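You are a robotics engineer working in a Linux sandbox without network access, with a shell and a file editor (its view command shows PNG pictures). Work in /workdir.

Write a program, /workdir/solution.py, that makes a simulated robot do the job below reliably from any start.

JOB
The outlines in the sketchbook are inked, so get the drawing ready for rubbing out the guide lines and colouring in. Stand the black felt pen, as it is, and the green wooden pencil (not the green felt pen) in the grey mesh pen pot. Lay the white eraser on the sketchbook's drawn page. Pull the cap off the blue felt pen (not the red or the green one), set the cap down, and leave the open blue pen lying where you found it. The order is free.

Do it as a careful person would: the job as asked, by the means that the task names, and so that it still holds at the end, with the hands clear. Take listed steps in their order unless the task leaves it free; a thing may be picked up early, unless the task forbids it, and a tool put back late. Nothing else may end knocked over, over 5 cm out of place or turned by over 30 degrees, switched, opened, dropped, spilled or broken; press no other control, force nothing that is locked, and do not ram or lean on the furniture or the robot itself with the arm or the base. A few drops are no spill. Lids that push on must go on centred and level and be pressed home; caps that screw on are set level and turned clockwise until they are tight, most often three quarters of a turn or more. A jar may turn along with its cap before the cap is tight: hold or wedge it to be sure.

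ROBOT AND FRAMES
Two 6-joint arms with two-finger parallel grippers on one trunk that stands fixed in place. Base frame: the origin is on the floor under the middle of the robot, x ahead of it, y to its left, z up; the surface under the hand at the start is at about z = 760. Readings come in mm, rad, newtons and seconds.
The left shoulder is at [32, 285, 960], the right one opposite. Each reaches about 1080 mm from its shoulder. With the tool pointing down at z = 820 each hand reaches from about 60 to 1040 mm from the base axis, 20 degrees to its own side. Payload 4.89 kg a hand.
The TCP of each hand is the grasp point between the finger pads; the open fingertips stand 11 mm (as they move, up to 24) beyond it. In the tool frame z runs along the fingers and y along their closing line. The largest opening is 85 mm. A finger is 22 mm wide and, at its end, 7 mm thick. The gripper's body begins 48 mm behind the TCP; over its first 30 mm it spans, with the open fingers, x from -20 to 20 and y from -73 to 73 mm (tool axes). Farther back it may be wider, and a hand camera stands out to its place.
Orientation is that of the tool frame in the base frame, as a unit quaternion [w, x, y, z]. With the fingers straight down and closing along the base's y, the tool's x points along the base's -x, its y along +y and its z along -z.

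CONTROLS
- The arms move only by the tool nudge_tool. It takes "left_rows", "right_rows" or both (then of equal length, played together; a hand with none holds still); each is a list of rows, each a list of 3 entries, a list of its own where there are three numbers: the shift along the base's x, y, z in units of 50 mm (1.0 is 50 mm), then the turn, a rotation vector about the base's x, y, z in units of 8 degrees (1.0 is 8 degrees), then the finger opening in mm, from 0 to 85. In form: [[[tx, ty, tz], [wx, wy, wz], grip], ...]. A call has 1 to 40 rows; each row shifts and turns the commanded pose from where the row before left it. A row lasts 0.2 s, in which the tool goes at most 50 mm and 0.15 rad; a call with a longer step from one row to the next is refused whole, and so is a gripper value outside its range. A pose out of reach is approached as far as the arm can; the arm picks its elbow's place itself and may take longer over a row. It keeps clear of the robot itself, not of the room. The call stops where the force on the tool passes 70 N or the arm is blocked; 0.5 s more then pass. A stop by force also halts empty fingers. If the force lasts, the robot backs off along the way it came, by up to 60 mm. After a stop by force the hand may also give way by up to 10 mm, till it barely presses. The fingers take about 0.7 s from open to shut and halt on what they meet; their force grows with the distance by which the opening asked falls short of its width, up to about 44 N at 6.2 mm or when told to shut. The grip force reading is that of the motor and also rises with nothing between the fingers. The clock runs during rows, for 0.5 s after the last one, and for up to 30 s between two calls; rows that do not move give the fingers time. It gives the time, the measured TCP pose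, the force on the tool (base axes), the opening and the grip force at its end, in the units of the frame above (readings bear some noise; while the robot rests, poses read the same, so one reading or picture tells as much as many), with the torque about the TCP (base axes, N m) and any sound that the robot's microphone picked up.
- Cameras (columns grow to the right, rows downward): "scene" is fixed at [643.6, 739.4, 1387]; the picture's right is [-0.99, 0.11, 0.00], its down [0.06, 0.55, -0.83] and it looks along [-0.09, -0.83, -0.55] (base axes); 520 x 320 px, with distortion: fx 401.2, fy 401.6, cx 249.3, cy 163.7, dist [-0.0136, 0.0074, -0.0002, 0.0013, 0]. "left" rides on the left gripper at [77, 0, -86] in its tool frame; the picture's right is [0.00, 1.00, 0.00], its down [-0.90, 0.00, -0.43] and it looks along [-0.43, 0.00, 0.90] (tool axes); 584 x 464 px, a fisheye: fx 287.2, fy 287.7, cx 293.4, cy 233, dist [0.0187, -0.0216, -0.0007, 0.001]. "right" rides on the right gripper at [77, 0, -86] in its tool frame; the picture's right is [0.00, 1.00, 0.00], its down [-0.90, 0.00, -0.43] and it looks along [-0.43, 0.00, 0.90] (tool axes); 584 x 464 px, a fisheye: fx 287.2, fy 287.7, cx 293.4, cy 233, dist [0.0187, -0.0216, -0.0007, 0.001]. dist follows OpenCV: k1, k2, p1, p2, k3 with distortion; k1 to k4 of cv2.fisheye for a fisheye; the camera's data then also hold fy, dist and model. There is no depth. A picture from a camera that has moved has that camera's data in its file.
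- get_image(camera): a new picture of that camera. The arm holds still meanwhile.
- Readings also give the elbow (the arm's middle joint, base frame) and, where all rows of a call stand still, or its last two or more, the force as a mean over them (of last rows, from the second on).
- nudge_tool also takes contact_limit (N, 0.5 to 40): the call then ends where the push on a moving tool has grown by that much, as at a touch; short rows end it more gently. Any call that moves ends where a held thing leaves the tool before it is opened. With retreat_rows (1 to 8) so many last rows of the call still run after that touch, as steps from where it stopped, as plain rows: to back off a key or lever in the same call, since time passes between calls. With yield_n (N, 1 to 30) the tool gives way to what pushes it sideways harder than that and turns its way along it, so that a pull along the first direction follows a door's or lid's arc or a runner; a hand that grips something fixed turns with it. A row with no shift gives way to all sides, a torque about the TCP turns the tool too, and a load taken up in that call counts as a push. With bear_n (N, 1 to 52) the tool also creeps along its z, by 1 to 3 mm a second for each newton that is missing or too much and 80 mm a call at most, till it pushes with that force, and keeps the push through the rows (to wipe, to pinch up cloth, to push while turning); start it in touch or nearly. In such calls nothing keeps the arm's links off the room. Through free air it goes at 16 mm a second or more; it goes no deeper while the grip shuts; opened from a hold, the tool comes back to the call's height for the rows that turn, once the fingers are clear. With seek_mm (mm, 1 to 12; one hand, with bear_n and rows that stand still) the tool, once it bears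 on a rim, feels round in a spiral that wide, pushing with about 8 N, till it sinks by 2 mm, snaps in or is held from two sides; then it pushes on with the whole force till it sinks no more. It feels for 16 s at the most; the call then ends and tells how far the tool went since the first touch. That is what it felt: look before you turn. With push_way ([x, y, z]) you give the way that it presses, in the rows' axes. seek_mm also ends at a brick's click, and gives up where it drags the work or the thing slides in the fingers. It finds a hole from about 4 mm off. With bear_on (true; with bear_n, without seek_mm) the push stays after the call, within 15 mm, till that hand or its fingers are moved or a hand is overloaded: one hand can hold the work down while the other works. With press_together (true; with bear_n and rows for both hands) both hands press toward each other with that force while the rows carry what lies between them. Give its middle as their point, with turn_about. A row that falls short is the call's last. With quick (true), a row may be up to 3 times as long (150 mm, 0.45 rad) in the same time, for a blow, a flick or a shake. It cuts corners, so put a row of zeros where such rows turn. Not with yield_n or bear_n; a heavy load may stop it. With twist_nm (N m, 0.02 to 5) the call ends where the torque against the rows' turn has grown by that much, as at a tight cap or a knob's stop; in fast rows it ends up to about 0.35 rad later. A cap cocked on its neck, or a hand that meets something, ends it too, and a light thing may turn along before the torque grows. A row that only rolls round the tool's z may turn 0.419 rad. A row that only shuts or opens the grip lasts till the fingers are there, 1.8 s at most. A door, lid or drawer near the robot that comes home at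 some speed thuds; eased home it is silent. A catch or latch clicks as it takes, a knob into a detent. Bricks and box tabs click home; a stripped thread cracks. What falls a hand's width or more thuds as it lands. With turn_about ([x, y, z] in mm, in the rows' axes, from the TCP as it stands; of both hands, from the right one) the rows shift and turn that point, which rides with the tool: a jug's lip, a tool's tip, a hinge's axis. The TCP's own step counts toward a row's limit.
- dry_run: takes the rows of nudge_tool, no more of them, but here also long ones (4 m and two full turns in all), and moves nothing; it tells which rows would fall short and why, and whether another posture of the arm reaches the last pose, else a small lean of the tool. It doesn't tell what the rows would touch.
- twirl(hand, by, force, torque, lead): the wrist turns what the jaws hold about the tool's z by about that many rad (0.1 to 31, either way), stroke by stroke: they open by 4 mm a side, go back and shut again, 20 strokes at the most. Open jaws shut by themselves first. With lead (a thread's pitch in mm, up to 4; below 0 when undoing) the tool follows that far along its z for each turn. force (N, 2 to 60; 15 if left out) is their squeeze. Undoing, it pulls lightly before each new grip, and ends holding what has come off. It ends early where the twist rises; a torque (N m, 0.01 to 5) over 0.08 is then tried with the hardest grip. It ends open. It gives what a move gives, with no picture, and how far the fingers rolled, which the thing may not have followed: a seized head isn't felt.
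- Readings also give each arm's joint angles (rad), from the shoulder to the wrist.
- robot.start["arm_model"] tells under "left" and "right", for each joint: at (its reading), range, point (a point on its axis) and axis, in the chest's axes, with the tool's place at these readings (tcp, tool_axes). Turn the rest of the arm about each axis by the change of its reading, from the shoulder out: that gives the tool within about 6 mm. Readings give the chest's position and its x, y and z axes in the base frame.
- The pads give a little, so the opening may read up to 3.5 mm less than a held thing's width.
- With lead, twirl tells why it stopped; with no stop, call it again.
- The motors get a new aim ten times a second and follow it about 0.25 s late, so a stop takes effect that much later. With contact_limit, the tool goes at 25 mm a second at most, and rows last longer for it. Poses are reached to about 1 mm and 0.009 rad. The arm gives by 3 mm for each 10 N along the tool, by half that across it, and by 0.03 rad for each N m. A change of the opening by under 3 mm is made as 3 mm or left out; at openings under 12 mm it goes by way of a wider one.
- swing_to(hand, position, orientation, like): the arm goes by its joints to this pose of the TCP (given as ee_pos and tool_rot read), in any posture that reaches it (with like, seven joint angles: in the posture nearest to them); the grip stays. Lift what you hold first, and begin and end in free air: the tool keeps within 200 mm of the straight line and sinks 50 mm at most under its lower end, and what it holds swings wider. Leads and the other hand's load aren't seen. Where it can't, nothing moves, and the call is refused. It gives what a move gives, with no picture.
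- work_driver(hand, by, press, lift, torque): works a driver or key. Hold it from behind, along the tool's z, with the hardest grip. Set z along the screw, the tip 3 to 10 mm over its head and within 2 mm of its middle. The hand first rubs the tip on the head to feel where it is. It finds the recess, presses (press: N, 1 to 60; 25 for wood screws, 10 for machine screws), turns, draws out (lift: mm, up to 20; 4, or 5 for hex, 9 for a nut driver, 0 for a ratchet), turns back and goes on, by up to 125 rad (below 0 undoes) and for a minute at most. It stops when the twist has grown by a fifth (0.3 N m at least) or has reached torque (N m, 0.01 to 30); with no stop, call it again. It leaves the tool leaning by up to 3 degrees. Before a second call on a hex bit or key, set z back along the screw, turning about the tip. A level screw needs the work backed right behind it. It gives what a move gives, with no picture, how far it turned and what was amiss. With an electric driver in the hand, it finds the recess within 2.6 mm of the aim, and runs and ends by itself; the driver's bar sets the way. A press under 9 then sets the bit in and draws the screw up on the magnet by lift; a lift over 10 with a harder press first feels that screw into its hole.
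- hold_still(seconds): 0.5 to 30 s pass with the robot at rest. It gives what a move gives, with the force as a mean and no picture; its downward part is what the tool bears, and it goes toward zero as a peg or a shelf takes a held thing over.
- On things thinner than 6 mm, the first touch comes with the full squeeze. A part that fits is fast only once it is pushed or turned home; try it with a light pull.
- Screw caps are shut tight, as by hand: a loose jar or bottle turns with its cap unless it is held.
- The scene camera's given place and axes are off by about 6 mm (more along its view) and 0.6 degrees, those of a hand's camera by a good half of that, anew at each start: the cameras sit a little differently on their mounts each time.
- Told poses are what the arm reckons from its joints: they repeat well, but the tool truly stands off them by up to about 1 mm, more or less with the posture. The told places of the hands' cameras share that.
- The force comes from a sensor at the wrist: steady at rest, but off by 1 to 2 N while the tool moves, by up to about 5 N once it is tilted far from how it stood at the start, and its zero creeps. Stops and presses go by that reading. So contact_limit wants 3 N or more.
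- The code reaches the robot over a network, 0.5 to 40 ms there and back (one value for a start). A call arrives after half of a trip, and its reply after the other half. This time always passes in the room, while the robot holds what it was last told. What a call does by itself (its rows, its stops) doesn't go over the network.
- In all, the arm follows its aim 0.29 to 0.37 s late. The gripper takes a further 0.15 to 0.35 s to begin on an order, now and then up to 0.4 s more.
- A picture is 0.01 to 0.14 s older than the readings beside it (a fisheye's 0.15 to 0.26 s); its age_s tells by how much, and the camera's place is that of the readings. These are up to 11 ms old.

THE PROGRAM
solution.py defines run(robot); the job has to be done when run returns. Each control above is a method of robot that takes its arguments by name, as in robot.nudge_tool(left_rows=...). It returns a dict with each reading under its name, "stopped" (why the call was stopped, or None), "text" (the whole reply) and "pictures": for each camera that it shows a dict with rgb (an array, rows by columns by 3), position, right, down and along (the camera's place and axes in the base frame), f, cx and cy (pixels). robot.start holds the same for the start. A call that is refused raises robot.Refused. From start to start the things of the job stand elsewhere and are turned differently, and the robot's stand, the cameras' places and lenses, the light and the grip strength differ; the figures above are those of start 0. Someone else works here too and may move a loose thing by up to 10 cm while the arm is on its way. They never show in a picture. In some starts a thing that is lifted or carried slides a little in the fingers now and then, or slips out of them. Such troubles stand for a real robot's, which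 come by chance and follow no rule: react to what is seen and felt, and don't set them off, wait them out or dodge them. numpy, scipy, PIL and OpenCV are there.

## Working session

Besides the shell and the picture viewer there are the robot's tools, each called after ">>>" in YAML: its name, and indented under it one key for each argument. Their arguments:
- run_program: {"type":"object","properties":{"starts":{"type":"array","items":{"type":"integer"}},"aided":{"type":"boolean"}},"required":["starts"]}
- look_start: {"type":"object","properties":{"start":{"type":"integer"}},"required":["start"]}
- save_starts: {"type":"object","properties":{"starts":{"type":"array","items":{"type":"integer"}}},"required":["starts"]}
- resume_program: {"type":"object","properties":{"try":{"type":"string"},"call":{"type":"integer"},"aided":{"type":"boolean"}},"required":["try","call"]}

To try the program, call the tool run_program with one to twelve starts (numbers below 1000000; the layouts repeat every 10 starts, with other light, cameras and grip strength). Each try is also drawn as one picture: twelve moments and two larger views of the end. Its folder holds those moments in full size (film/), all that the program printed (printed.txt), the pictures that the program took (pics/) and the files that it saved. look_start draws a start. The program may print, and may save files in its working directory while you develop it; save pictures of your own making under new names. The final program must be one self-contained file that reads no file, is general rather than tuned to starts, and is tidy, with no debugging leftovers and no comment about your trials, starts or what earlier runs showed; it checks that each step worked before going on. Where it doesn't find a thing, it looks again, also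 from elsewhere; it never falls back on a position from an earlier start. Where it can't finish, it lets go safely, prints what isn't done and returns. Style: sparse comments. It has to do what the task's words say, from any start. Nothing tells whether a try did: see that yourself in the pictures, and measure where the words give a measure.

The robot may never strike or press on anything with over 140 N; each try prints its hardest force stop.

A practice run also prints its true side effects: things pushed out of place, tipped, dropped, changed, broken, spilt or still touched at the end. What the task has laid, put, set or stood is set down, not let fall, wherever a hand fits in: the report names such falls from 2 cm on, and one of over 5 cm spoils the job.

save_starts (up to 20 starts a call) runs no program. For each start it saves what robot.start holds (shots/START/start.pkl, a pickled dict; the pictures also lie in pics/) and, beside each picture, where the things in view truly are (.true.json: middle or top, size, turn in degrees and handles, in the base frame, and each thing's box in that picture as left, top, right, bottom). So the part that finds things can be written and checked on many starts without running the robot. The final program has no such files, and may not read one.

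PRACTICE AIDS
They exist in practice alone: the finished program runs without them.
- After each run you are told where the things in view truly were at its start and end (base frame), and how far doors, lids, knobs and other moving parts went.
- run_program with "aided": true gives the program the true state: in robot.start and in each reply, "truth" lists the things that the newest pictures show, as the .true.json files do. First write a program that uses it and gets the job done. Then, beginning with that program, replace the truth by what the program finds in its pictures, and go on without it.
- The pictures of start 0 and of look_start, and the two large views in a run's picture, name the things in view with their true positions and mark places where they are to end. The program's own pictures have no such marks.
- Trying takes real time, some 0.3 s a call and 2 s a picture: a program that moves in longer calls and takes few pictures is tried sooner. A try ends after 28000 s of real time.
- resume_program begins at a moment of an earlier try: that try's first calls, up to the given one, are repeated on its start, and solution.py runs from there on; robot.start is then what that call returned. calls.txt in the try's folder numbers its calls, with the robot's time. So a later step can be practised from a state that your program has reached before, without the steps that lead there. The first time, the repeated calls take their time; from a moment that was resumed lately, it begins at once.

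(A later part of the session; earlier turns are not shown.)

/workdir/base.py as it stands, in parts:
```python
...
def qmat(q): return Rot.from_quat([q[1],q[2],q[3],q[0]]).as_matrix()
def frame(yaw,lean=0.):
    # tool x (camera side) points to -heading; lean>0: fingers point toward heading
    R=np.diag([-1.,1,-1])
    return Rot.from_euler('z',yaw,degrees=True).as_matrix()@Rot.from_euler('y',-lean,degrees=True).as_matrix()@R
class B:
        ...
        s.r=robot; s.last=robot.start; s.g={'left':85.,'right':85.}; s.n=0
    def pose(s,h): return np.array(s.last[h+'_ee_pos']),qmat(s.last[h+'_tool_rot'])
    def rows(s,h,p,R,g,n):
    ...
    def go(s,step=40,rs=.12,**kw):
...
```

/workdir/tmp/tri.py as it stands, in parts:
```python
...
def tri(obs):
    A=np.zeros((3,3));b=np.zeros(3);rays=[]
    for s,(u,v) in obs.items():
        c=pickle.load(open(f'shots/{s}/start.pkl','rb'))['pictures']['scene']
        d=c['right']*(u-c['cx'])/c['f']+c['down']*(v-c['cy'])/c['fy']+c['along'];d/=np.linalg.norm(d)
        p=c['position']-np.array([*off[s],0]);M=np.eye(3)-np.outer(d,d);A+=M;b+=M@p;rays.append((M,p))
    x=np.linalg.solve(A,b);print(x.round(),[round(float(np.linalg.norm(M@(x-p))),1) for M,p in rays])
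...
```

View /workdir/runs/002_start0/film.png

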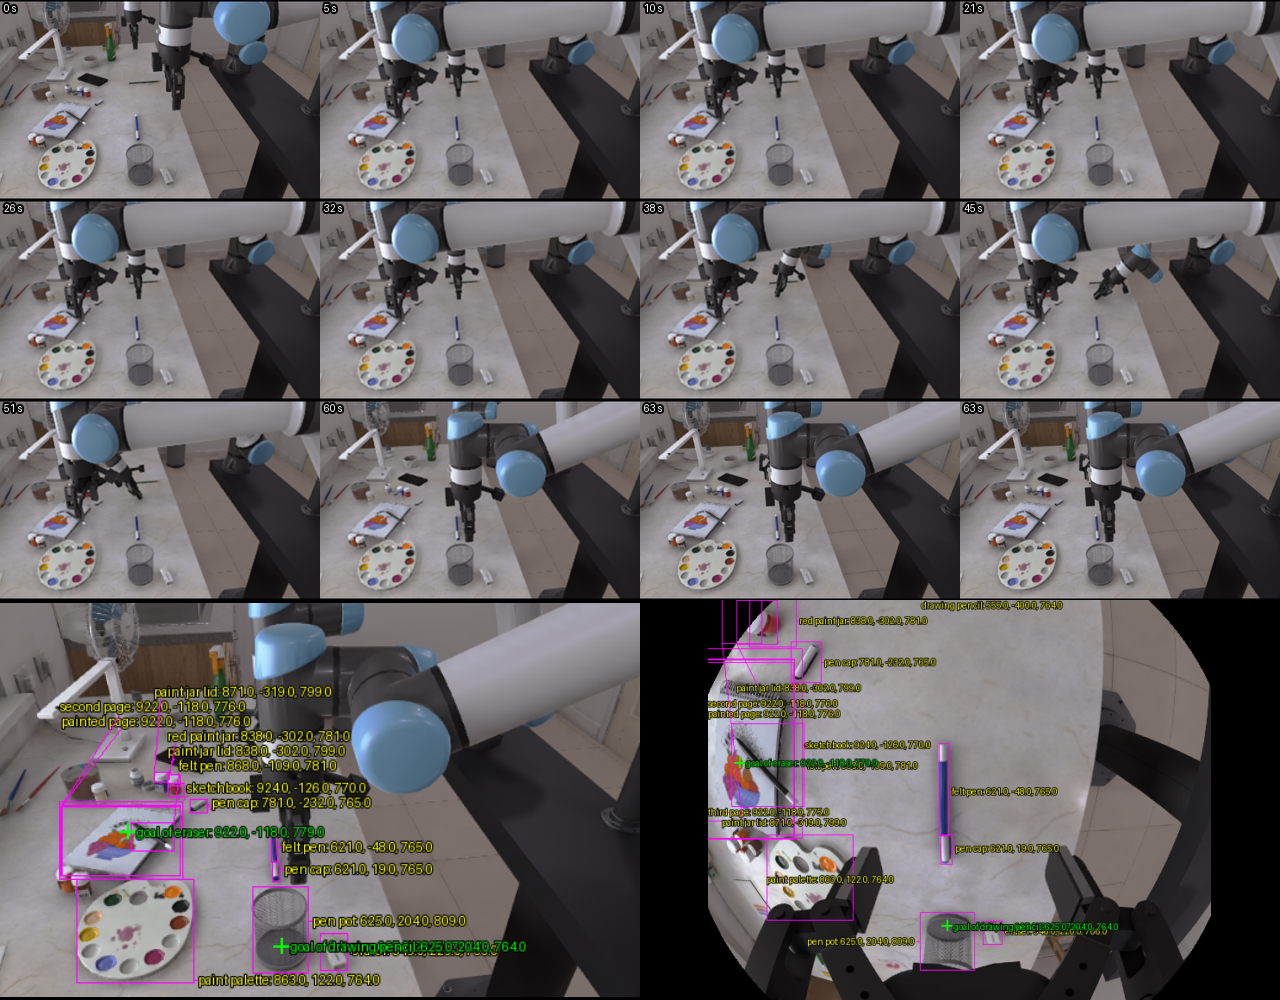

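```bash
cd /workdir; cat > mont.py <<'E'
import sys,cv2,numpy as np
out=sys.argv[1]; cols=int(sys.argv[2]); sc=float(sys.argv[3]); ims=[cv2.imread(f) for f in sys.argv[4:]]
H=max(i.shape[0] for i in ims);W=max(i.shape[1] for i in ims)
T=[]
for f,i in zip(sys.argv[4:],ims):
    t=np.zeros((H,W,3),np.uint8);t[:i.shape[0],:i.shape[1]]=i;t=cv2.resize(t,None,fx=sc,fy=sc,interpolation=cv2.INTER_CUBIC if sc>1 else cv2.INTER_AREA);cv2.putText(t,f.split('/')[-1][:-4],(3,14),0,.5,(0,255,255),1);T.append(t)
while len(T)%cols:T.append(np.zeros_like(T[0]))
cv2.imwrite(out,np.vstack([np.hstack(T[i:i+cols]) for i in range(0,len(T),cols)]))
E
cd runs/002_start0/pics; python3 /workdir/mont.py /workdir/tmp/m.png 3 1 002_left.png 005_left.png 011_right.png 027_right.png 052_left.png 053_right.png 055_left.png 058_left.png 061_right.png; python3 /workdir/mont.py /workdir/tmp/m2.png 1 2.5 050_scene.png 062_scene.png
```

```text
(no output)
```

View /workdir/tmp/m.png

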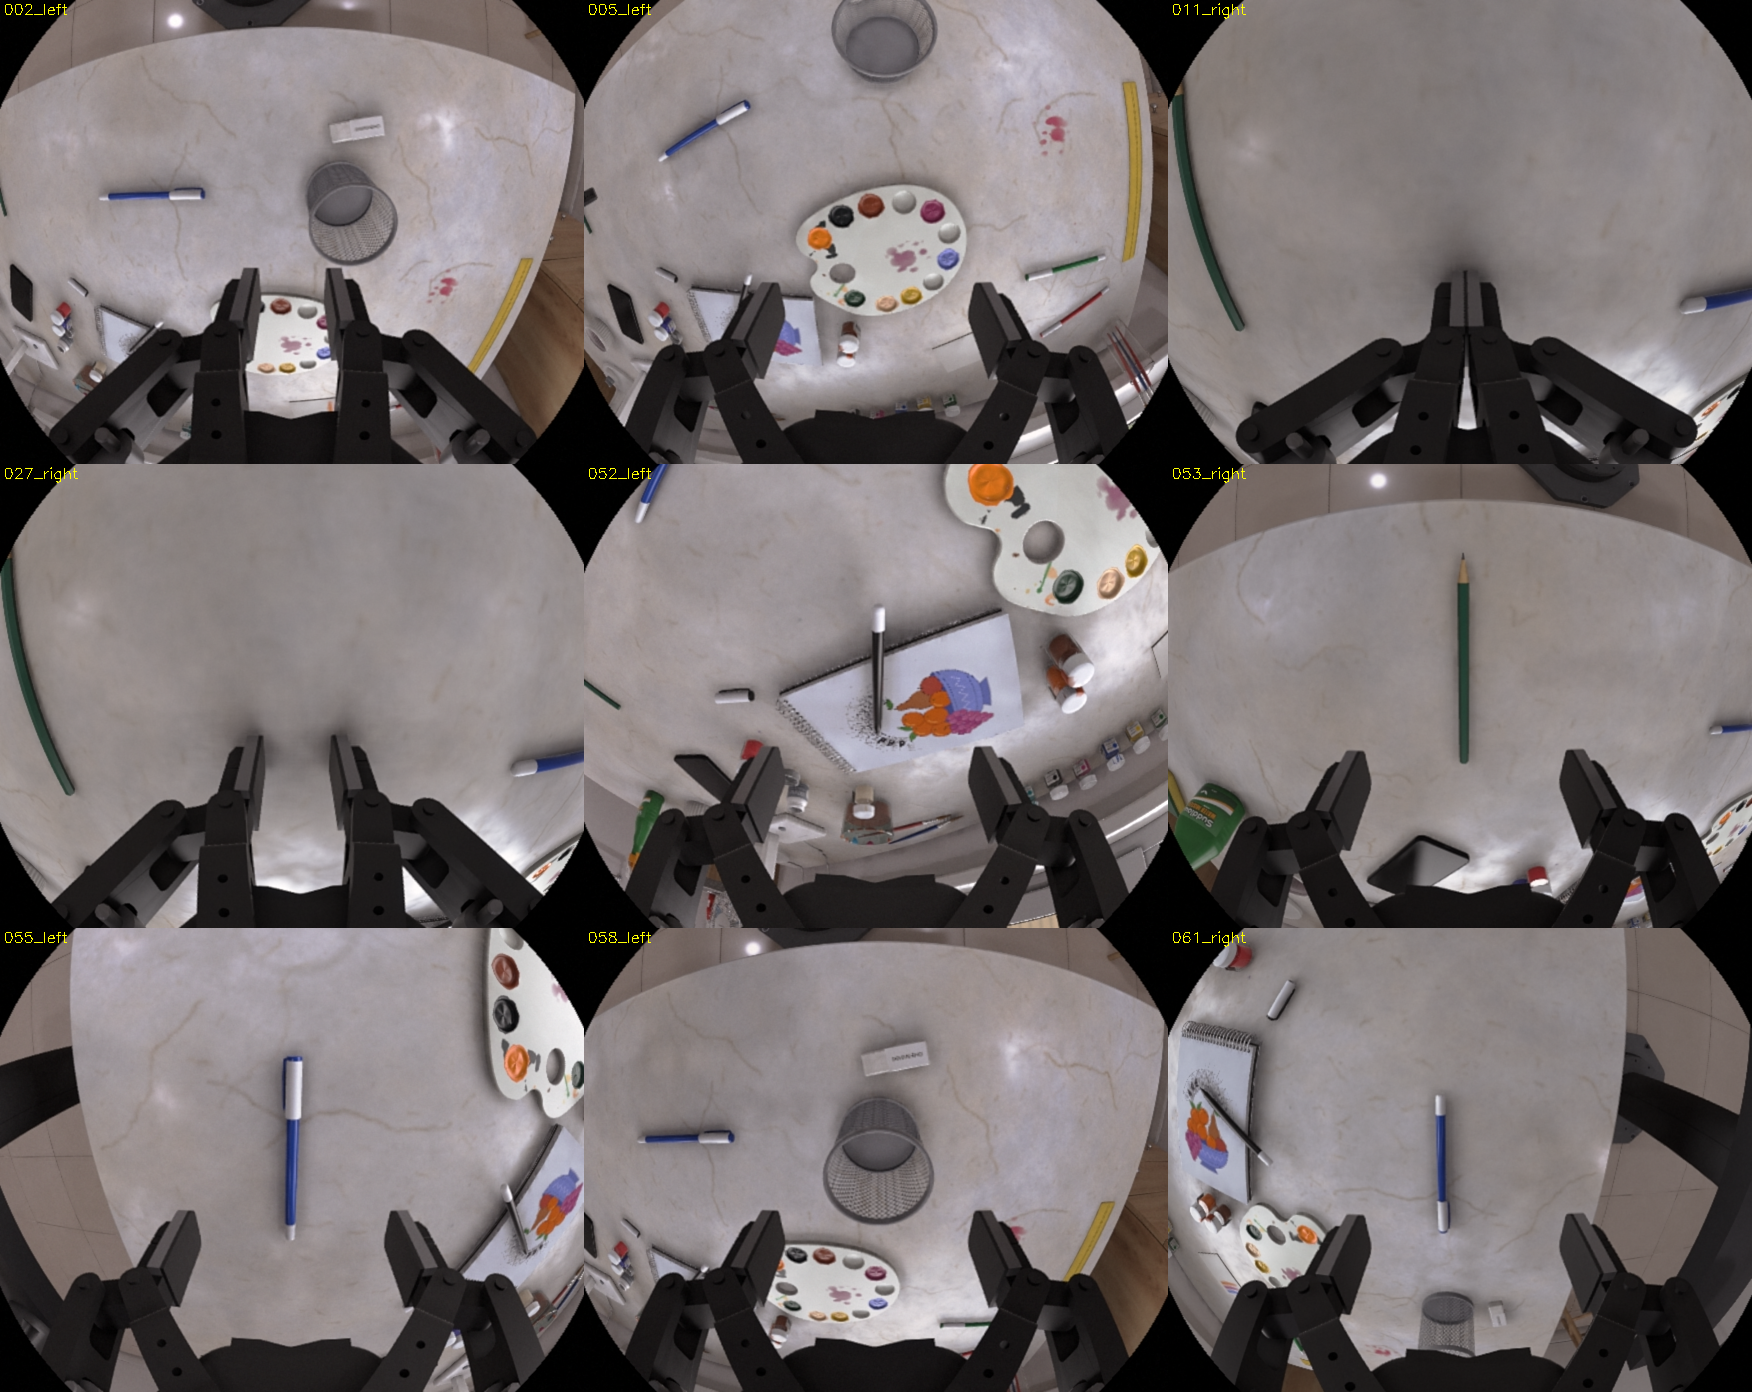

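```bash
cd /workdir; cat > tmp/hand.py <<'E'
import pickle,numpy as np,cv2,sys
sys.path.insert(0,'.')
from base import *
def proj(c,P):
    d=P-c['position'];x=d@c['right'];y=d@c['down'];z=d@c['along']
    x=x/z;y=y/z;r2=x*x+y*y;k=c['dist'];f=1+k[0]*r2+k[1]*r2*r2
    return np.stack([c['cx']+c['f']*x*f,c['cy']+c['fy']*y*f],-1)
out=[]
for s,h,ax in((0,'left',0),(4,'right',0),(16,'left',0),(8,'right',1)):
    st=pickle.load(open(f'shots/{s}/start.pkl','rb'));c=st['pictures']['scene']
    p=np.array(st[h+'_ee_pos']);R=qmat(st[h+'_tool_rot'])
    u,v=np.meshgrid(np.arange(-130,150,.7),np.arange(-330,40,.7))
    P=p+u[...,None]*R[:,ax]+v[...,None]*R[:,2]
    m=proj(c,P).astype(np.float32)
    im=cv2.remap(c['rgb'],m[...,0],m[...,1],cv2.INTER_CUBIC)
    im=(255*(im/255.)**.6).astype(np.uint8).copy()
    for a in range(-100,150,50): x=int((a+130)/.7);cv2.line(im,(x,0),(x,999),(255,0,0),1);cv2.putText(im,str(a),(x,12),0,.4,(255,255,0))
    for a in range(-300,40,50): y=int((a+330)/.7);cv2.line(im,(0,y),(999,y),(255,0,0),1);cv2.putText(im,str(a),(0,y),0,.4,(255,255,0))
    out.append(im)
cv2.imwrite('tmp/m.png',np.hstack(out)[...,::-1])
E
python3 tmp/hand.py
```

```text
(no output)
```

View /workdir/tmp/m.png

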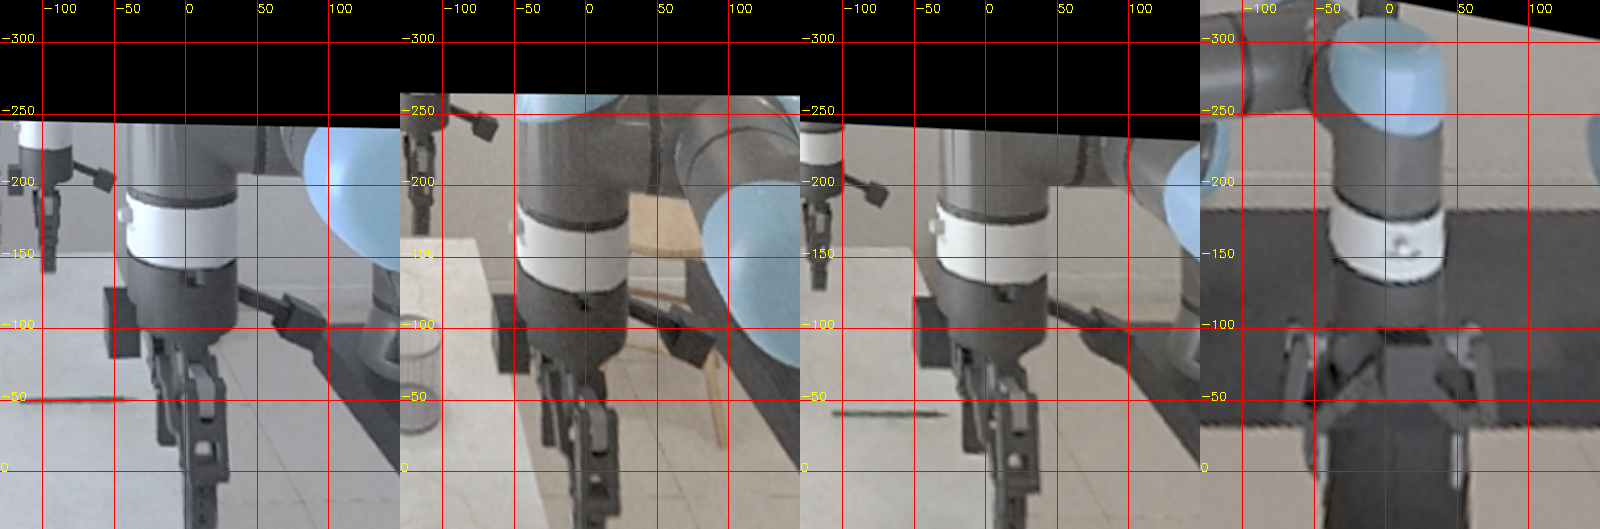

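```bash
cd /workdir; cat base.py > solution.py; cat >> solution.py <<'E'
def run(robot):
    b=B(robot); shots=[]; T={}
    def shot(c,name):
        r=robot.get_image(camera=c)
        for t in r['truth']: T[(t['name'],tuple(t.get('centre',t.get('top'))))]=t
        shots.append(dict(name=name,hand=c,pic=r['pictures'][c],truth=r['truth'],state={k:v for k,v in b.last.items() if k not in('pictures','text','truth','arm_model')}))
    for t in robot.start['truth']: T[(t['name'],tuple(t.get('centre',t.get('top'))))]=t
    b.go(left=([660,400,1060],frame(0),85),right=([660,-330,1060],frame(0),85))
    shot('left','L1');shot('right','R1')
    b.go(left=([660,130,1060],frame(0),85),right=([560,-420,1060],frame(0),85))
    shot('left','L2')
    b.go(left=([860,40,1030],frame(-25,10),85))
    shot('left','L3')
    b.go(left=([560,420,1060],frame(0),85),right=([660,-110,1060],frame(0),85))
    shot('right','R2')
    b.go(right=([560,-420,1060],frame(0),85))
    e=[t for t in T.values() if t['name']=='eraser'][-1]['centre']
    p=[t for t in T.values() if t['name']=='pen pot' and 'centre' in t][-1]['centre']
    b.go(left=([e[0]+30,e[1],1000],frame(0),85))
    b.go(left=([e[0]+30,e[1],910],frame(0),85))
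    shot('left','E1')
    b.go(left=([e[0]+30,e[1],1000],frame(0),85))
    b.go(left=([p[0]+30,p[1],980],frame(0),85))
    shot('left','P1')
    b.go(left=([p[0],p[1]-30,980],frame(-90),85))
    shot('left','P2')
    if robot.start['left_ee_pos'][0]==529.1:
        for i in range(12):
            r=robot.nudge_tool(left_rows=[[[0,0,.2*(-1)**i if i>3 else 0],[0,0,0],85]]);print(r['left_ee_pos'],r['left_tool_rot'])
    pickle.dump(dict(shots=shots,truth=list(T.values()),model=robot.start['arm_model']),open('data.pkl','wb'))
E
```

```text
(no output)
```

>>> run_program:
  starts: [0,1,2,3,4,5,6,7,8,9]
  aided: true

```text
start 0: the program ran to its end; ended at 34 s after 30 calls; force stops 0; side effects: none; picture: runs/003_start0/film.png
truly, at the start (base frame, mm): felt pen middle [868.0, -109.0, 781.0], turned -137.0 degrees; pen pot top [625.0, 204.0, 764.0], turned 10.0 degrees; drawing pencil middle [555.0, -400.0, 764.0], turned -90.0 degrees; eraser middle [546.0, 220.0, 766.0], turned -78.0 degrees; sketchbook middle [924.0, -126.0, 770.0], turned -111.0 degrees; felt pen middle [621.0, -48.0, 765.0], turned 0.0 degrees; pen pot middle [625.0, 204.0, 809.0], turned 10.0 degrees; paint jar lid middle [838.0, -302.0, 799.0], turned -73.0 degrees; pen cap middle [781.0, -232.0, 765.0], turned -43.0 degrees; red paint jar middle [838.0, -302.0, 781.0], turned -73.0 degrees; pen cap middle [621.0, 19.0, 765.0], turned 0.0 degrees; paint jar lid middle [871.0, -319.0, 799.0], turned -113.0 degrees; mobile phone middle [830.0, -467.0, 765.0], turned -127.0 degrees; violet paint jar middle [871.0, -319.0, 781.0], turned -113.0 degrees; water spray trigger middle [740.0, -700.0, 940.0], turned to -0.0 degrees (shut 0.0, open 20.0); paint jar lid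 middle [907.0, -335.0, 766.0], turned -70.0 degrees
truly, at the end (base frame, mm): felt pen middle [868.0, -109.0, 781.0], turned -137.0 degrees; pen pot top [625.0, 204.0, 764.0], turned 10.0 degrees; drawing pencil middle [555.0, -400.0, 764.0], turned -90.0 degrees; eraser middle [546.0, 220.0, 766.0], turned -78.0 degrees; sketchbook middle [924.0, -126.0, 770.0], turned -111.0 degrees; felt pen middle [621.0, -48.0, 765.0], turned 0.0 degrees; pen pot middle [625.0, 204.0, 809.0], turned 10.0 degrees; pen cap middle [621.0, 19.0, 765.0], turned 0.0 degrees; paint palette middle [863.0, 122.0, 764.0], turned -90.0 degrees; water spray trigger middle [740.0, -700.0, 940.0], turned to -0.0 degrees (shut 0.0, open 20.0); paint jar lid middle [838.0, -302.0, 799.0], turned -73.0 degrees; mobile phone middle [830.0, -467.0, 765.0], turned -127.0 degrees; paint jar lid middle [967.0, 31.0, 799.0], turned -82.0 degrees; red paint jar middle [838.0, -302.0, 781.0], turned -73.0 degrees; pen cap middle [781.0, -232.0, 765.0], turned -43.0 degrees; paint jar lid middle [871.0, -319.0, 799.0], turned -113.0 degrees
truly, parts that move: water spray trigger turns from 0 (shut) to 20 (open) degrees: -0 at the start, -0 to -0 on the way, -0 at the end; lamp head turns from 0 (shut) to 75 (open) degrees: -0 at the start, -0 to -0 on the way, -0 at the end; painted page turns from 0 (shut) to 181 (open) degrees: -0 at the start, -0 to -0 on the way, -0 at the end; second page turns from 0 (shut) to 181 (open) degrees: -0 at the start, -0 to -0 on the way, -0 at the end
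left t 2.2 rows 7 pos [ 660.1  400.4 1059.4] err [ 0.1  0.4 -0.6] 0.002 F [0.1, 0.2, -0.8] w 85.3 0.0 None [] 2.5
right t 2.2 rows 7 pos [ 660.3 -329.9 1059.9] err [ 0.3  0.1 -0.1] 0.0035 F [0.3, 0.0, -0.1] w 85.3 0.0 None [] 2.5
left t 5.0 rows 7 pos [ 659.8  130.9 1060.7] err [-0.2  0.9  0.7] 0.0 F [-0.1, 0.0, -0.7] w 85.3 0.1 None [] 3.2
right t 5.0 rows 7 pos [ 559.9 -420.1 1059.9] err [-0.1 -0.1 -0.1] 0.0066 F [-0.1, -0.2, -0.6] w 85.3 0.0 None [] 3.2
left t 7.8 rows 6 pos [ 860.2   39.  1030.2] err [ 0.2 -1.   0.2] 0.0042 F [-0.3, 0.3, 0.1] w 85.3 0.0 None [] 2.7
left t 11.0 rows 13 pos [ 559.6  418.8 1060.1] err [-0.4 -1.2  0.1] 0.0035 F [-0.2, -0.2, -0.4] w 85.3 0.0 None [] 3.5
right t 11.0 rows 13 pos [ 660.2 -109.1 1060.6] err [0.2 0.9 0.6] 0.0063 F [0.1, 0.0, 0.3] w 85.3 0.1 None [] 3.5
right t 13.4 rows 9 pos [ 560.2 -420.2 1059.5] err [ 0.2 -0.2 -0.5] 0.006 F [0.3, 0.4, 0.0] w 85.3 0.0 None [] 2.5
left t 16.1 rows 6 pos [ 576.   220.6 1000. ] err [0.  0.6 0. ] 0.0028 F [-0.3, 0.8, -0.2] w 85.3 0.1 None [] 2.7
left t 17.3 rows 3 pos [576.5 220.4 910.4] err [0.5 0.4 0.4] 0.0028 F [-0.3, 0.4, 0.1] w 85.3 0.2 None [] 1.9
left t 18.7 rows 3 pos [ 575.8  220.6 1000.3] err [-0.2  0.6  0.3] 0.006 F [0.2, 0.2, -0.3] w 85.3 0.0 None [] 1.6
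left t 20.0 rows 3 pos [654.9 203.4 979.4] err [-0.1 -0.6 -0.6] 0.0085 F [-0.2, 0.3, 0.0] w 85.3 0.1 None [] 1.5
left t 23.4 rows 14 pos [624.5 174.  979.6] err [-0.5  0.  -0.4] 0.0032 F [0.5, 0.1, 0.2] w 85.3 0.1 None [] 3.5
[625.6, 173.2, 979.4] [-0.001, 0.705, 0.709, -0.001]
[625.6, 173.2, 979.3] [-0.001, 0.705, 0.709, -0.001]
[625.6, 173.2, 979.3] [-0.001, 0.705, 0.709, -0.001]
[625.6, 173.2, 979.3] [-0.001, 0.705, 0.709, -0.001]
[625.5, 173.2, 989.4] [-0.001, 0.705, 0.709, -0.001]
[625.4, 173.0, 979.8] [0.0, 0.705, 0.709, 0.0]
[625.5, 173.1, 989.5] [-0.001, 0.705, 0.709, -0.001]
[625.4, 173.2, 979.7] [0.0, 0.705, 0.709, 0.0]
[625.2, 173.1, 988.7] [-0.001, 0.705, 0.709, -0.001]
[625.5, 172.8, 979.8] [0.0, 0.705, 0.709, 0.0]
[625.1, 173.0, 988.9] [-0.001, 0.705, 0.709, -0.001]
[625.2, 173.1, 979.8] [0.001, 0.705, 0.709, -0.001]

start 1: the program ran to its end; ended at 21 s after 18 calls; force stops 0; side effects: none; picture: runs/003_start1/film.png
truly, at the start (base frame, mm): felt pen middle [868.0, -109.0, 781.0], turned -137.0 degrees; pen pot top [664.0, 430.0, 764.0], turned 151.0 degrees; drawing pencil middle [555.0, -400.0, 764.0], turned -90.0 degrees; eraser middle [610.0, 284.0, 766.0], turned -134.0 degrees; sketchbook middle [924.0, -126.0, 770.0], turned -111.0 degrees; felt pen middle [621.0, -49.0, 765.0], turned 0.0 degrees; pen pot middle [664.0, 430.0, 809.0], turned 151.0 degrees; pen cap middle [621.0, 19.0, 765.0], turned 0.0 degrees; pen cap middle [781.0, -232.0, 765.0], turned -43.0 degrees; paint jar lid middle [838.0, -302.0, 799.0], turned -73.0 degrees; paint palette middle [863.0, 122.0, 764.0], turned -90.0 degrees; red paint jar middle [838.0, -302.0, 781.0], turned -73.0 degrees; paint jar lid middle [871.0, -320.0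, 799.0], turned -113.0 degrees; violet paint jar middle [871.0, -320.0, 781.0], turned -113.0 degrees; pen cap middle [977.0, 332.0, 765.0], turned 172.0 degrees; ruler middle [880.0, 545.0, 761.0], turned -2.0 degrees
truly, at the end (base frame, mm): felt pen middle [868.0, -109.0, 781.0], turned -137.0 degrees; pen pot top [664.0, 430.0, 764.0], turned 151.0 degrees; drawing pencil middle [555.0, -400.0, 764.0], turned -90.0 degrees; eraser middle [610.0, 284.0, 766.0], turned -134.0 degrees; sketchbook middle [924.0, -126.0, 770.0], turned -111.0 degrees; felt pen middle [621.0, -49.0, 765.0], turned 0.0 degrees; pen pot middle [664.0, 430.0, 809.0], turned 151.0 degrees; ruler middle [880.0, 545.0, 761.0], turned -2.0 degrees; water spray trigger middle [740.0, -700.0, 940.0], turned to -0.0 degrees (shut 0.0, open 20.0); pen cap middle [977.0, 332.0, 765.0], turned 172.0 degrees; felt pen middle [986.0, 399.0, 765.0], turned 172.0 degrees; paint jar lid middle [838.0, -302.0, 799.0], turned -73.0 degrees; mobile phone middle [830.0, -467.0, 765.0], turned -127.0 degrees; paint palette middle [863.0, 122.0, 764.0], turned -90.0 degrees; red paint jar middle [838.0, -302.0, 781.0], turned -73.0 degrees; pen cap middle [781.0, -232.0, 765.0], turned -43.0 degrees
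truly, parts that move: lamp head turns from 0 (shut) to 75 (open) degrees: -0 at the start, -0 to -0 on the way, -0 at the end; water spray trigger turns from 0 (shut) to 20 (open) degrees: -0 at the start, -0 to -0 on the way, -0 at the end; painted page turns from 0 (shut) to 181 (open) degrees: -0 at the start, -0 to -0 on the way, -0 at the end; second page turns from 0 (shut) to 181 (open) degrees: -0 at the start, -0 to -0 on the way, -0 at the end
left t 1.5 rows 4 pos [ 660.3  400.1 1060.6] err [0.3 0.1 0.6] 0.0028 F [0.5, -0.2, -0.4] w 85.2 0.1 None [] 1.9
right t 1.5 rows 4 pos [ 660.  -329.7 1059.5] err [ 0.   0.3 -0.5] 0.0028 F [-0.1, 0.0, 0.3] w 85.2 0.1 None [] 1.9
left t 3.6 rows 7 pos [ 660.   129.4 1059.5] err [ 0.  -0.6 -0.5] 0.002 F [0.4, 0.1, 0.1] w 85.2 0.0 None [] 2.4
right t 3.6 rows 7 pos [ 559.8 -420.  1060.3] err [-0.2  0.   0.3] 0.0028 F [0.6, -0.8, 0.0] w 85.2 0.1 None [] 2.4
left t 5.5 rows 6 pos [ 859.3   40.1 1029.9] err [-0.7  0.1 -0.1] 0.0029 F [0.6, -0.2, -0.2] w 85.2 0.0 None [] 2.0
left t 8.9 rows 13 pos [ 560.6  419.9 1059.7] err [ 0.6 -0.1 -0.3] 0.0045 F [-0.3, 0.2, -0.1] w 85.2 0.1 None [] 3.5
right t 8.9 rows 13 pos [ 660.1 -110.5 1059.2] err [ 0.1 -0.5 -0.8] 0.0028 F [0.5, -0.4, -0.1] w 85.2 0.0 None [] 3.5
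right t 11.4 rows 9 pos [ 560.1 -420.5 1060.1] err [ 0.1 -0.5  0.1] 0.0045 F [-1.1, 0.3, 0.1] w 85.2 0.0 None [] 2.4
left t 13.2 rows 5 pos [ 640.8  283.4 1000.2] err [ 0.8 -0.6  0.2] 0.0108 F [0.4, -0.1, -0.3] w 85.2 0.1 None [] 2.4
left t 14.5 rows 3 pos [639.7 285.  910.4] err [-0.3  1.   0.4] 0.006 F [0.2, 0.1, -0.1] w 85.2 0.1 None [] 1.4
left t 15.8 rows 3 pos [639.6 283.6 999.8] err [-0.4 -0.4 -0.2] 0.0049 F [0.3, 0.4, 0.3] w 85.2 0.1 None [] 1.6
left t 17.3 rows 4 pos [694.4 430.3 980.8] err [0.4 0.3 0.8] 0.0045 F [-0.3, 0.1, 0.3] w 85.2 0.0 None [] 1.7
left t 20.8 rows 14 pos [663.7 399.  979. ] err [-0.3 -1.  -1. ] 0.0069 F [0.3, 0.3, -0.5] w 85.2 0.2 None [] 3.6

start 2: the program ran to its end; ended at 23 s after 18 calls; force stops 0; side effects: none; picture: runs/003_start2/film.png
truly, at the start (base frame, mm): felt pen middle [918.0, -59.0, 781.0], turned -137.0 degrees; pen pot top [652.0, 204.0, 764.0], turned -172.0 degrees; drawing pencil middle [605.0, -350.0, 764.0], turned -90.0 degrees; eraser middle [745.0, 145.0, 766.0], turned 175.0 degrees; sketchbook middle [974.0, -76.0, 770.0], turned -111.0 degrees; felt pen middle [671.0, 1.0, 765.0], turned 0.0 degrees; pen pot middle [652.0, 204.0, 809.0], turned -172.0 degrees; pen cap middle [671.0, 69.0, 765.0], turned 0.0 degrees; water spray trigger middle [790.0, -650.0, 940.0], turned to -0.0 degrees (shut 0.0, open 20.0); paint jar lid middle [888.0, -252.0, 799.0], turned -73.0 degrees; mobile phone middle [880.0, -417.0, 765.0], turned -127.0 degrees; paint jar lid middle [921.0, -270.0, 799.0], turned -113.0 degrees; red paint jar middle [888.0, -252.0, 781.0], turned -73.0 degrees; pen cap middle [831.0, -182.0, 765.0], turned -43.0 degrees; violet paint jar middle [921.0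, -270.0, 781.0], turned -113.0 degrees; water spray middle [785.0, -680.0, 872.0], turned -100.0 degrees
truly, at the end (base frame, mm): felt pen middle [918.0, -59.0, 781.0], turned -137.0 degrees; pen pot top [652.0, 204.0, 764.0], turned -172.0 degrees; drawing pencil middle [605.0, -350.0, 764.0], turned -90.0 degrees; eraser middle [745.0, 145.0, 766.0], turned 175.0 degrees; sketchbook middle [974.0, -76.0, 770.0], turned -111.0 degrees; felt pen middle [671.0, 1.0, 765.0], turned 0.0 degrees; pen pot middle [652.0, 204.0, 809.0], turned -172.0 degrees; pen cap middle [671.0, 69.0, 765.0], turned 0.0 degrees; paint palette middle [913.0, 172.0, 764.0], turned -90.0 degrees; water spray middle [785.0, -680.0, 872.0], turned -100.0 degrees; paint jar lid middle [1017.0, 81.0, 799.0], turned -82.0 degrees; brown paint jar middle [1017.0, 81.0, 781.0], turned -82.0 degrees; mobile phone middle [880.0, -417.0, 765.0], turned -127.0 degrees; paint jar lid middle [1048.0, 64.0, 799.0], turned -114.0 degrees; painted page middle [972.0, -68.0, 776.0], turned to -0.0 degrees (shut 0.0, open 181.0); second page middle [972.0, -68.0, 776.0], turned to -0.0 degrees (shut 0.0, open 181.0)
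truly, parts that move: water spray trigger turns from 0 (shut) to 20 (open) degrees: -0 at the start, -0 to -0 on the way, -0 at the end; lamp head turns from 0 (shut) to 75 (open) degrees: -0 at the start, -0 to -0 on the way, -0 at the end; painted page turns from 0 (shut) to 181 (open) degrees: -0 at the start, -0 to -0 on the way, -0 at the end; second page turns from 0 (shut) to 181 (open) degrees: -0 at the start, -0 to -0 on the way, -0 at the end; third page turns from 0 (shut) to 181 (open) degrees: -0 at the start, -0 to -0 on the way, -0 at the end
left t 1.7 rows 5 pos [ 660.1  400.6 1060.6] err [0.1 0.6 0.6] 0.002 F [0.3, -0.2, 0.2] w 85.1 0.1 None [] 2.0
right t 1.7 rows 5 pos [ 660.  -329.6 1059.7] err [ 0.   0.4 -0.3] 0.0045 F [-0.4, -0.6, -0.3] w 85.1 0.1 None [] 2.0
left t 3.7 rows 7 pos [ 659.8  128.8 1059.5] err [-0.2 -1.2 -0.5] 0.0045 F [0.8, 0.2, -0.6] w 85.1 0.0 None [] 2.3
right t 3.7 rows 7 pos [ 559.6 -420.  1059.6] err [-0.4  0.  -0.4] 0.006 F [0.2, 0.0, -0.2] w 85.1 0.1 None [] 2.3
left t 5.6 rows 6 pos [ 860.6   40.1 1030.3] err [0.6 0.1 0.3] 0.0029 F [1.2, -0.3, 0.7] w 85.1 0.1 None [] 1.9
left t 9.7 rows 13 pos [ 559.9  419.9 1059.7] err [-0.1 -0.1 -0.3] 0.0087 F [0.2, 0.0, -0.2] w 85.1 0.1 None [] 4.2
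right t 9.7 rows 13 pos [ 660.  -111.  1059.5] err [ 0.  -1.  -0.5] 0.004 F [-0.1, 0.2, -0.3] w 85.1 0.1 None [] 4.2
right t 13.1 rows 9 pos [ 560.6 -419.2 1060.5] err [0.6 0.8 0.5] 0.0035 F [0.3, 0.3, -0.3] w 85.1 0.1 None [] 3.0
left t 15.6 rows 9 pos [ 774.7  145.3 1000.4] err [-0.3  0.3  0.4] 0.0075 F [0.8, -0.4, -0.2] w 85.1 0.1 None [] 3.3
left t 16.9 rows 3 pos [775.6 145.2 911. ] err [0.6 0.2 1. ] 0.0045 F [0.1, -0.6, 0.0] w 85.1 0.1 None [] 1.4
left t 18.1 rows 3 pos [774.7 144.9 999. ] err [-0.3 -0.1 -1. ] 0.0075 F [0.0, 0.5, -0.1] w 85.1 0.0 None [] 1.5
left t 19.3 rows 3 pos [681.8 204.  980.1] err [-0.2  0.   0.1] 0.0085 F [0.2, 0.1, 0.3] w 85.1 0.1 None [] 1.7
left t 22.8 rows 14 pos [653.1 174.6 979.7] err [ 1.1  0.6 -0.3] 0.0053 F [0.4, -0.1, 0.0] w 85.1 0.1 None [] 3.8

start 3: the program ran to its end; ended at 25 s after 18 calls; force stops 0; side effects: none; picture: runs/003_start3/film.png
truly, at the start (base frame, mm): felt pen middle [918.0, -59.0, 781.0], turned -137.0 degrees; pen pot top [848.0, 423.0, 764.0], turned -161.0 degrees; drawing pencil middle [605.0, -350.0, 764.0], turned -90.0 degrees; eraser middle [799.0, -72.0, 766.0], turned -95.0 degrees; sketchbook middle [974.0, -76.0, 770.0], turned -111.0 degrees; felt pen middle [671.0, 1.0, 765.0], turned 0.0 degrees; pen cap middle [671.0, 69.0, 765.0], turned 0.0 degrees; paint palette middle [913.0, 172.0, 764.0], turned -90.0 degrees; pen pot middle [848.0, 423.0, 809.0], turned -161.0 degrees
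truly, at the end (base frame, mm): felt pen middle [918.0, -59.0, 781.0], turned -137.0 degrees; pen pot top [848.0, 423.0, 764.0], turned -161.0 degrees; drawing pencil middle [605.0, -350.0, 764.0], turned -90.0 degrees; eraser middle [799.0, -72.0, 766.0], turned -95.0 degrees; sketchbook middle [974.0, -76.0, 770.0], turned -111.0 degrees; felt pen middle [671.0, 1.0, 765.0], turned 0.0 degrees; pen pot middle [848.0, 423.0, 809.0], turned -161.0 degrees; pen cap middle [1027.0, 382.0, 765.0], turned 172.0 degrees; felt pen middle [1036.0, 449.0, 765.0], turned 172.0 degrees; ruler middle [930.0, 595.0, 761.0], turned -2.0 degrees; paint palette middle [913.0, 172.0, 764.0], turned -90.0 degrees; water spray trigger middle [790.0, -650.0, 940.0], turned to -0.0 degrees (shut 0.0, open 20.0); felt pen middle [1148.0, 472.0, 765.0], turned -162.0 degrees; pen cap middle [1169.0, 408.0, 765.0], turned -162.0 degrees; canvas swatch board middle [1145.0, 255.0, 761.0], turned -81.0 degrees; paint jar lid middle [1017.0, 81.0, 799.0], turned -82.0 degrees
truly, parts that move: water spray trigger turns from 0 (shut) to 20 (open) degrees: -0 at the start, -0 to -0 on the way, -0 at the end; lamp head turns from 0 (shut) to 75 (open) degrees: -0 at the start, -0 to -0 on the way, -0 at the end; painted page turns from 0 (shut) to 181 (open) degrees: -0 at the start, -0 to -0 on the way, -0 at the end; third page turns from 0 (shut) to 181 (open) degrees: -0 at the start, -0 to -0 on the way, -0 at the end
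left t 1.9 rows 6 pos [ 660.   400.6 1060.2] err [0.  0.6 0.2] 0.0028 F [0.1, 0.0, 0.9] w 85.2 0.0 None [] 2.1
right t 1.9 rows 6 pos [ 659.8 -329.8 1059.6] err [-0.2  0.2 -0.4] 0.0028 F [-1.6, -0.5, 1.4] w 85.2 0.0 None [] 2.1
left t 4.1 rows 7 pos [ 659.9  128.8 1060.7] err [-0.1 -1.2  0.7] 0.002 F [-0.7, 1.0, 0.3] w 85.2 0.0 None [] 2.4
right t 4.1 rows 7 pos [ 559.9 -420.7 1060.7] err [-0.1 -0.7  0.7] 0.0028 F [-1.2, -1.2, 0.4] w 85.2 0.1 None [] 2.4
left t 6.1 rows 6 pos [ 860.6   40.2 1029.6] err [ 0.6  0.2 -0.4] 0.004 F [0.3, 0.4, -0.6] w 85.2 0.1 None [] 2.0
left t 9.4 rows 13 pos [ 559.9  419.7 1059.3] err [-0.1 -0.3 -0.7] 0.0072 F [-0.5, 0.4, 0.8] w 85.2 0.1 None [] 3.6
right t 9.4 rows 13 pos [ 659.3 -109.4 1060.9] err [-0.7  0.6  0.9] 0.0 F [-1.2, -0.6, 1.2] w 85.2 0.0 None [] 3.6
right t 12.0 rows 9 pos [ 561.  -420.3 1060. ] err [ 1.  -0.3  0. ] 0.0075 F [-0.6, -0.5, 1.3] w 85.2 0.1 None [] 2.7
left t 15.5 rows 15 pos [ 808.3  -35.9 1002.8] err [-20.7  36.1   2.8] 0.0028 F [-0.4, 0.4, 0.0] w 85.2 0.1 None [] 4.5
left t 16.8 rows 3 pos [819.8 -58.7 941.4] err [-9.2 13.3 31.4] 0.0089 F [-0.6, 0.9, 0.3] w 85.2 0.1 None [] 1.6
left t 17.8 rows 2 pos [819.9 -58.5 944.3] err [ -9.1  13.5 -55.7] 0.0113 F [-0.3, 0.5, 0.3] w 85.2 0.0 None [] 1.0
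left t 21.1 rows 13 pos [877.8 422.9 979.8] err [-0.2 -0.1 -0.2] 0.002 F [0.0, 0.0, -0.1] w 85.2 0.0 None [] 3.9
left t 24.7 rows 14 pos [849.  393.3 979.4] err [ 1.   0.3 -0.6] 0.008 F [0.6, -0.3, -0.1] w 85.2 0.0 None [] 3.7

start 4: the program ran to its end; ended at 22 s after 18 calls; force stops 0; side effects: none; picture: runs/003_start4/film.png
truly, at the start (base frame, mm): felt pen middle [918.0, -9.0, 781.0], turned -137.0 degrees; pen pot top [619.0, 275.0, 764.0], turned -84.0 degrees; drawing pencil middle [605.0, -300.0, 764.0], turned -90.0 degrees; eraser middle [763.0, 264.0, 766.0], turned -81.0 degrees; sketchbook middle [974.0, -26.0, 770.0], turned -111.0 degrees; felt pen middle [671.0, 51.0, 765.0], turned 0.0 degrees; pen pot middle [619.0, 275.0, 809.0], turned -84.0 degrees; pen cap middle [671.0, 119.0, 765.0], turned 0.0 degrees; paint palette middle [913.0, 222.0, 764.0], turned -90.0 degrees; pen cap middle [831.0, -132.0, 765.0], turned -43.0 degrees; paint jar lid middle [888.0, -202.0, 799.0], turned -73.0 degrees; red paint jar middle [888.0, -202.0, 781.0], turned -73.0 degrees
truly, at the end (base frame, mm): felt pen middle [918.0, -9.0, 781.0], turned -137.0 degrees; pen pot top [619.0, 275.0, 764.0], turned -84.0 degrees; drawing pencil middle [605.0, -300.0, 764.0], turned -90.0 degrees; eraser middle [763.0, 264.0, 766.0], turned -81.0 degrees; sketchbook middle [974.0, -26.0, 770.0], turned -111.0 degrees; felt pen middle [671.0, 51.0, 765.0], turned 0.0 degrees; pen pot middle [619.0, 275.0, 809.0], turned -84.0 degrees; pen cap middle [671.0, 119.0, 765.0], turned 0.0 degrees; paint palette middle [913.0, 222.0, 764.0], turned -90.0 degrees; water spray middle [785.0, -630.0, 872.0], turned -100.0 degrees; mobile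 phone middle [880.0, -367.0, 765.0], turned -127.0 degrees
truly, parts that move: water spray trigger turns from 0 (shut) to 20 (open) degrees: -0 at the start, -0 to -0 on the way, -0 at the end; painted page turns from 0 (shut) to 181 (open) degrees: -0 at the start, -0 to -0 on the way, -0 at the end; second page turns from 0 (shut) to 181 (open) degrees: -0 at the start, -0 to -0 on the way, -0 at the end
left t 1.9 rows 6 pos [ 660.1  400.2 1060.4] err [0.1 0.2 0.4] 0.002 F [-0.2, 0.5, 0.5] w 85.2 0.1 None [] 2.3
right t 1.9 rows 6 pos [ 659.6 -329.4 1059.7] err [-0.4  0.6 -0.3] 0.0075 F [0.7, 1.7, -0.2] w 85.2 0.1 None [] 2.3
left t 4.0 rows 7 pos [ 659.2  129.7 1059.4] err [-0.8 -0.3 -0.6] 0.002 F [0.9, 0.3, 0.7] w 85.2 0.0 None [] 2.4
right t 4.0 rows 7 pos [ 560.6 -419.5 1059.7] err [ 0.6  0.5 -0.3] 0.006 F [0.7, 1.5, -1.0] w 85.2 0.0 None [] 2.4
left t 6.0 rows 6 pos [ 860.4   39.8 1030.4] err [ 0.4 -0.2  0.4] 0.0043 F [0.0, 0.5, 0.7] w 85.2 0.1 None [] 2.2
left t 9.2 rows 13 pos [ 559.7  420.3 1059.2] err [-0.3  0.3 -0.8] 0.0066 F [0.0, 0.4, 0.9] w 85.2 0.0 None [] 3.6
right t 9.2 rows 13 pos [ 658.5 -110.3 1060.1] err [-1.5 -0.3  0.1] 0.0045 F [0.0, 1.7, -1.1] w 85.2 0.0 None [] 3.6
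right t 11.8 rows 9 pos [ 561.1 -420.1 1060.1] err [ 1.1 -0.1  0.1] 0.0087 F [0.0, 1.3, 0.1] w 85.2 0.0 None [] 2.5
left t 14.2 rows 8 pos [ 793.1  264.5 1000.5] err [0.1 0.5 0.5] 0.0028 F [0.0, 0.3, 0.9] w 85.2 0.0 None [] 3.3
left t 15.5 rows 3 pos [793.5 263.4 909.9] err [ 0.5 -0.6 -0.1] 0.0045 F [0.6, 0.2, 0.7] w 85.2 0.1 None [] 1.2
left t 16.8 rows 3 pos [792.6 264.2 999.5] err [-0.4  0.2 -0.5] 0.0063 F [-0.2, 0.8, 0.3] w 85.2 0.0 None [] 1.4
left t 18.3 rows 4 pos [648.7 275.  981. ] err [-0.3  0.   1. ] 0.0085 F [0.7, 0.8, 0.9] w 85.2 0.1 None [] 2.4
left t 21.8 rows 14 pos [619.7 245.8 978.5] err [ 0.7  0.8 -1.5] 0.0053 F [0.7, 0.4, 0.8] w 85.2 0.1 None [] 3.6

start 5: the program ran to its end; ended at 24 s after 18 calls; force stops 0; side effects: none; picture: runs/003_start5/film.png
truly, at the start (base frame, mm): felt pen middle [918.0, -9.0, 781.0], turned -137.0 degrees; pen pot top [818.0, 474.0, 764.0], turned 62.0 degrees; drawing pencil middle [605.0, -300.0, 764.0], turned -90.0 degrees; eraser middle [671.0, 195.0, 766.0], turned 37.0 degrees; sketchbook middle [974.0, -26.0, 770.0], turned -111.0 degrees; felt pen middle [671.0, 51.0, 765.0], turned 0.0 degrees; pen cap middle [671.0, 119.0, 765.0], turned 0.0 degrees; pen pot middle [818.0, 474.0, 809.0], turned 62.0 degrees; pen cap middle [831.0, -132.0, 765.0], turned -43.0 degrees; paint palette middle [913.0, 222.0, 764.0], turned -90.0 degrees; paint jar lid middle [888.0, -202.0, 799.0], turned -73.0 degrees; red paint jar middle [888.0, -202.0, 781.0], turned -73.0 degrees; paint jar lid middle [921.0, -220.0, 799.0], turned -113.0 degrees; violet paint jar middle [921.0, -220.0, 781.0], turned -113.0 degrees
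truly, at the end (base frame, mm): felt pen middle [918.0, -9.0, 781.0], turned -137.0 degrees; pen pot top [818.0, 474.0, 764.0], turned 62.0 degrees; drawing pencil middle [605.0, -300.0, 764.0], turned -90.0 degrees; eraser middle [671.0, 195.0, 766.0], turned 37.0 degrees; sketchbook middle [974.0, -26.0, 770.0], turned -111.0 degrees; felt pen middle [671.0, 51.0, 765.0], turned 0.0 degrees; pen pot middle [818.0, 474.0, 809.0], turned 62.0 degrees; pen cap middle [1027.0, 432.0, 765.0], turned 172.0 degrees; felt pen middle [1036.0, 499.0, 765.0], turned 172.0 degrees; water spray trigger middle [790.0, -600.0, 940.0], turned to -0.0 degrees (shut 0.0, open 20.0); ruler middle [930.0, 645.0, 761.0], turned -2.0 degrees; paint palette middle [913.0, 222.0, 764.0], turned -90.0 degrees; water spray middle [785.0, -630.0, 872.0], turned -100.0 degrees; felt pen middle [1148.0, 522.0, 765.0], turned -162.0 degrees; pen cap middle [1169.0, 458.0, 765.0], turned -162.0 degrees; paint jar lid middle [1017.0, 131.0, 799.0], turned -82.0 degrees
truly, parts that move: water spray trigger turns from 0 (shut) to 20 (open) degrees: -0 at the start, -0 to -0 on the way, -0 at the end; painted page turns from 0 (shut) to 181 (open) degrees: -0 at the start, -0 to -0 on the way, -0 at the end; second page turns from 0 (shut) to 181 (open) degrees: -0 at the start, -0 to -0 on the way, -0 at the end; third page turns from 0 (shut) to 181 (open) degrees: -0 at the start, -0 to -0 on the way, -0 at the end
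left t 1.9 rows 6 pos [ 660.4  400.9 1060.5] err [0.4 0.9 0.5] 0.002 F [-0.7, -0.2, -0.1] w 85.1 0.0 None [] 2.5
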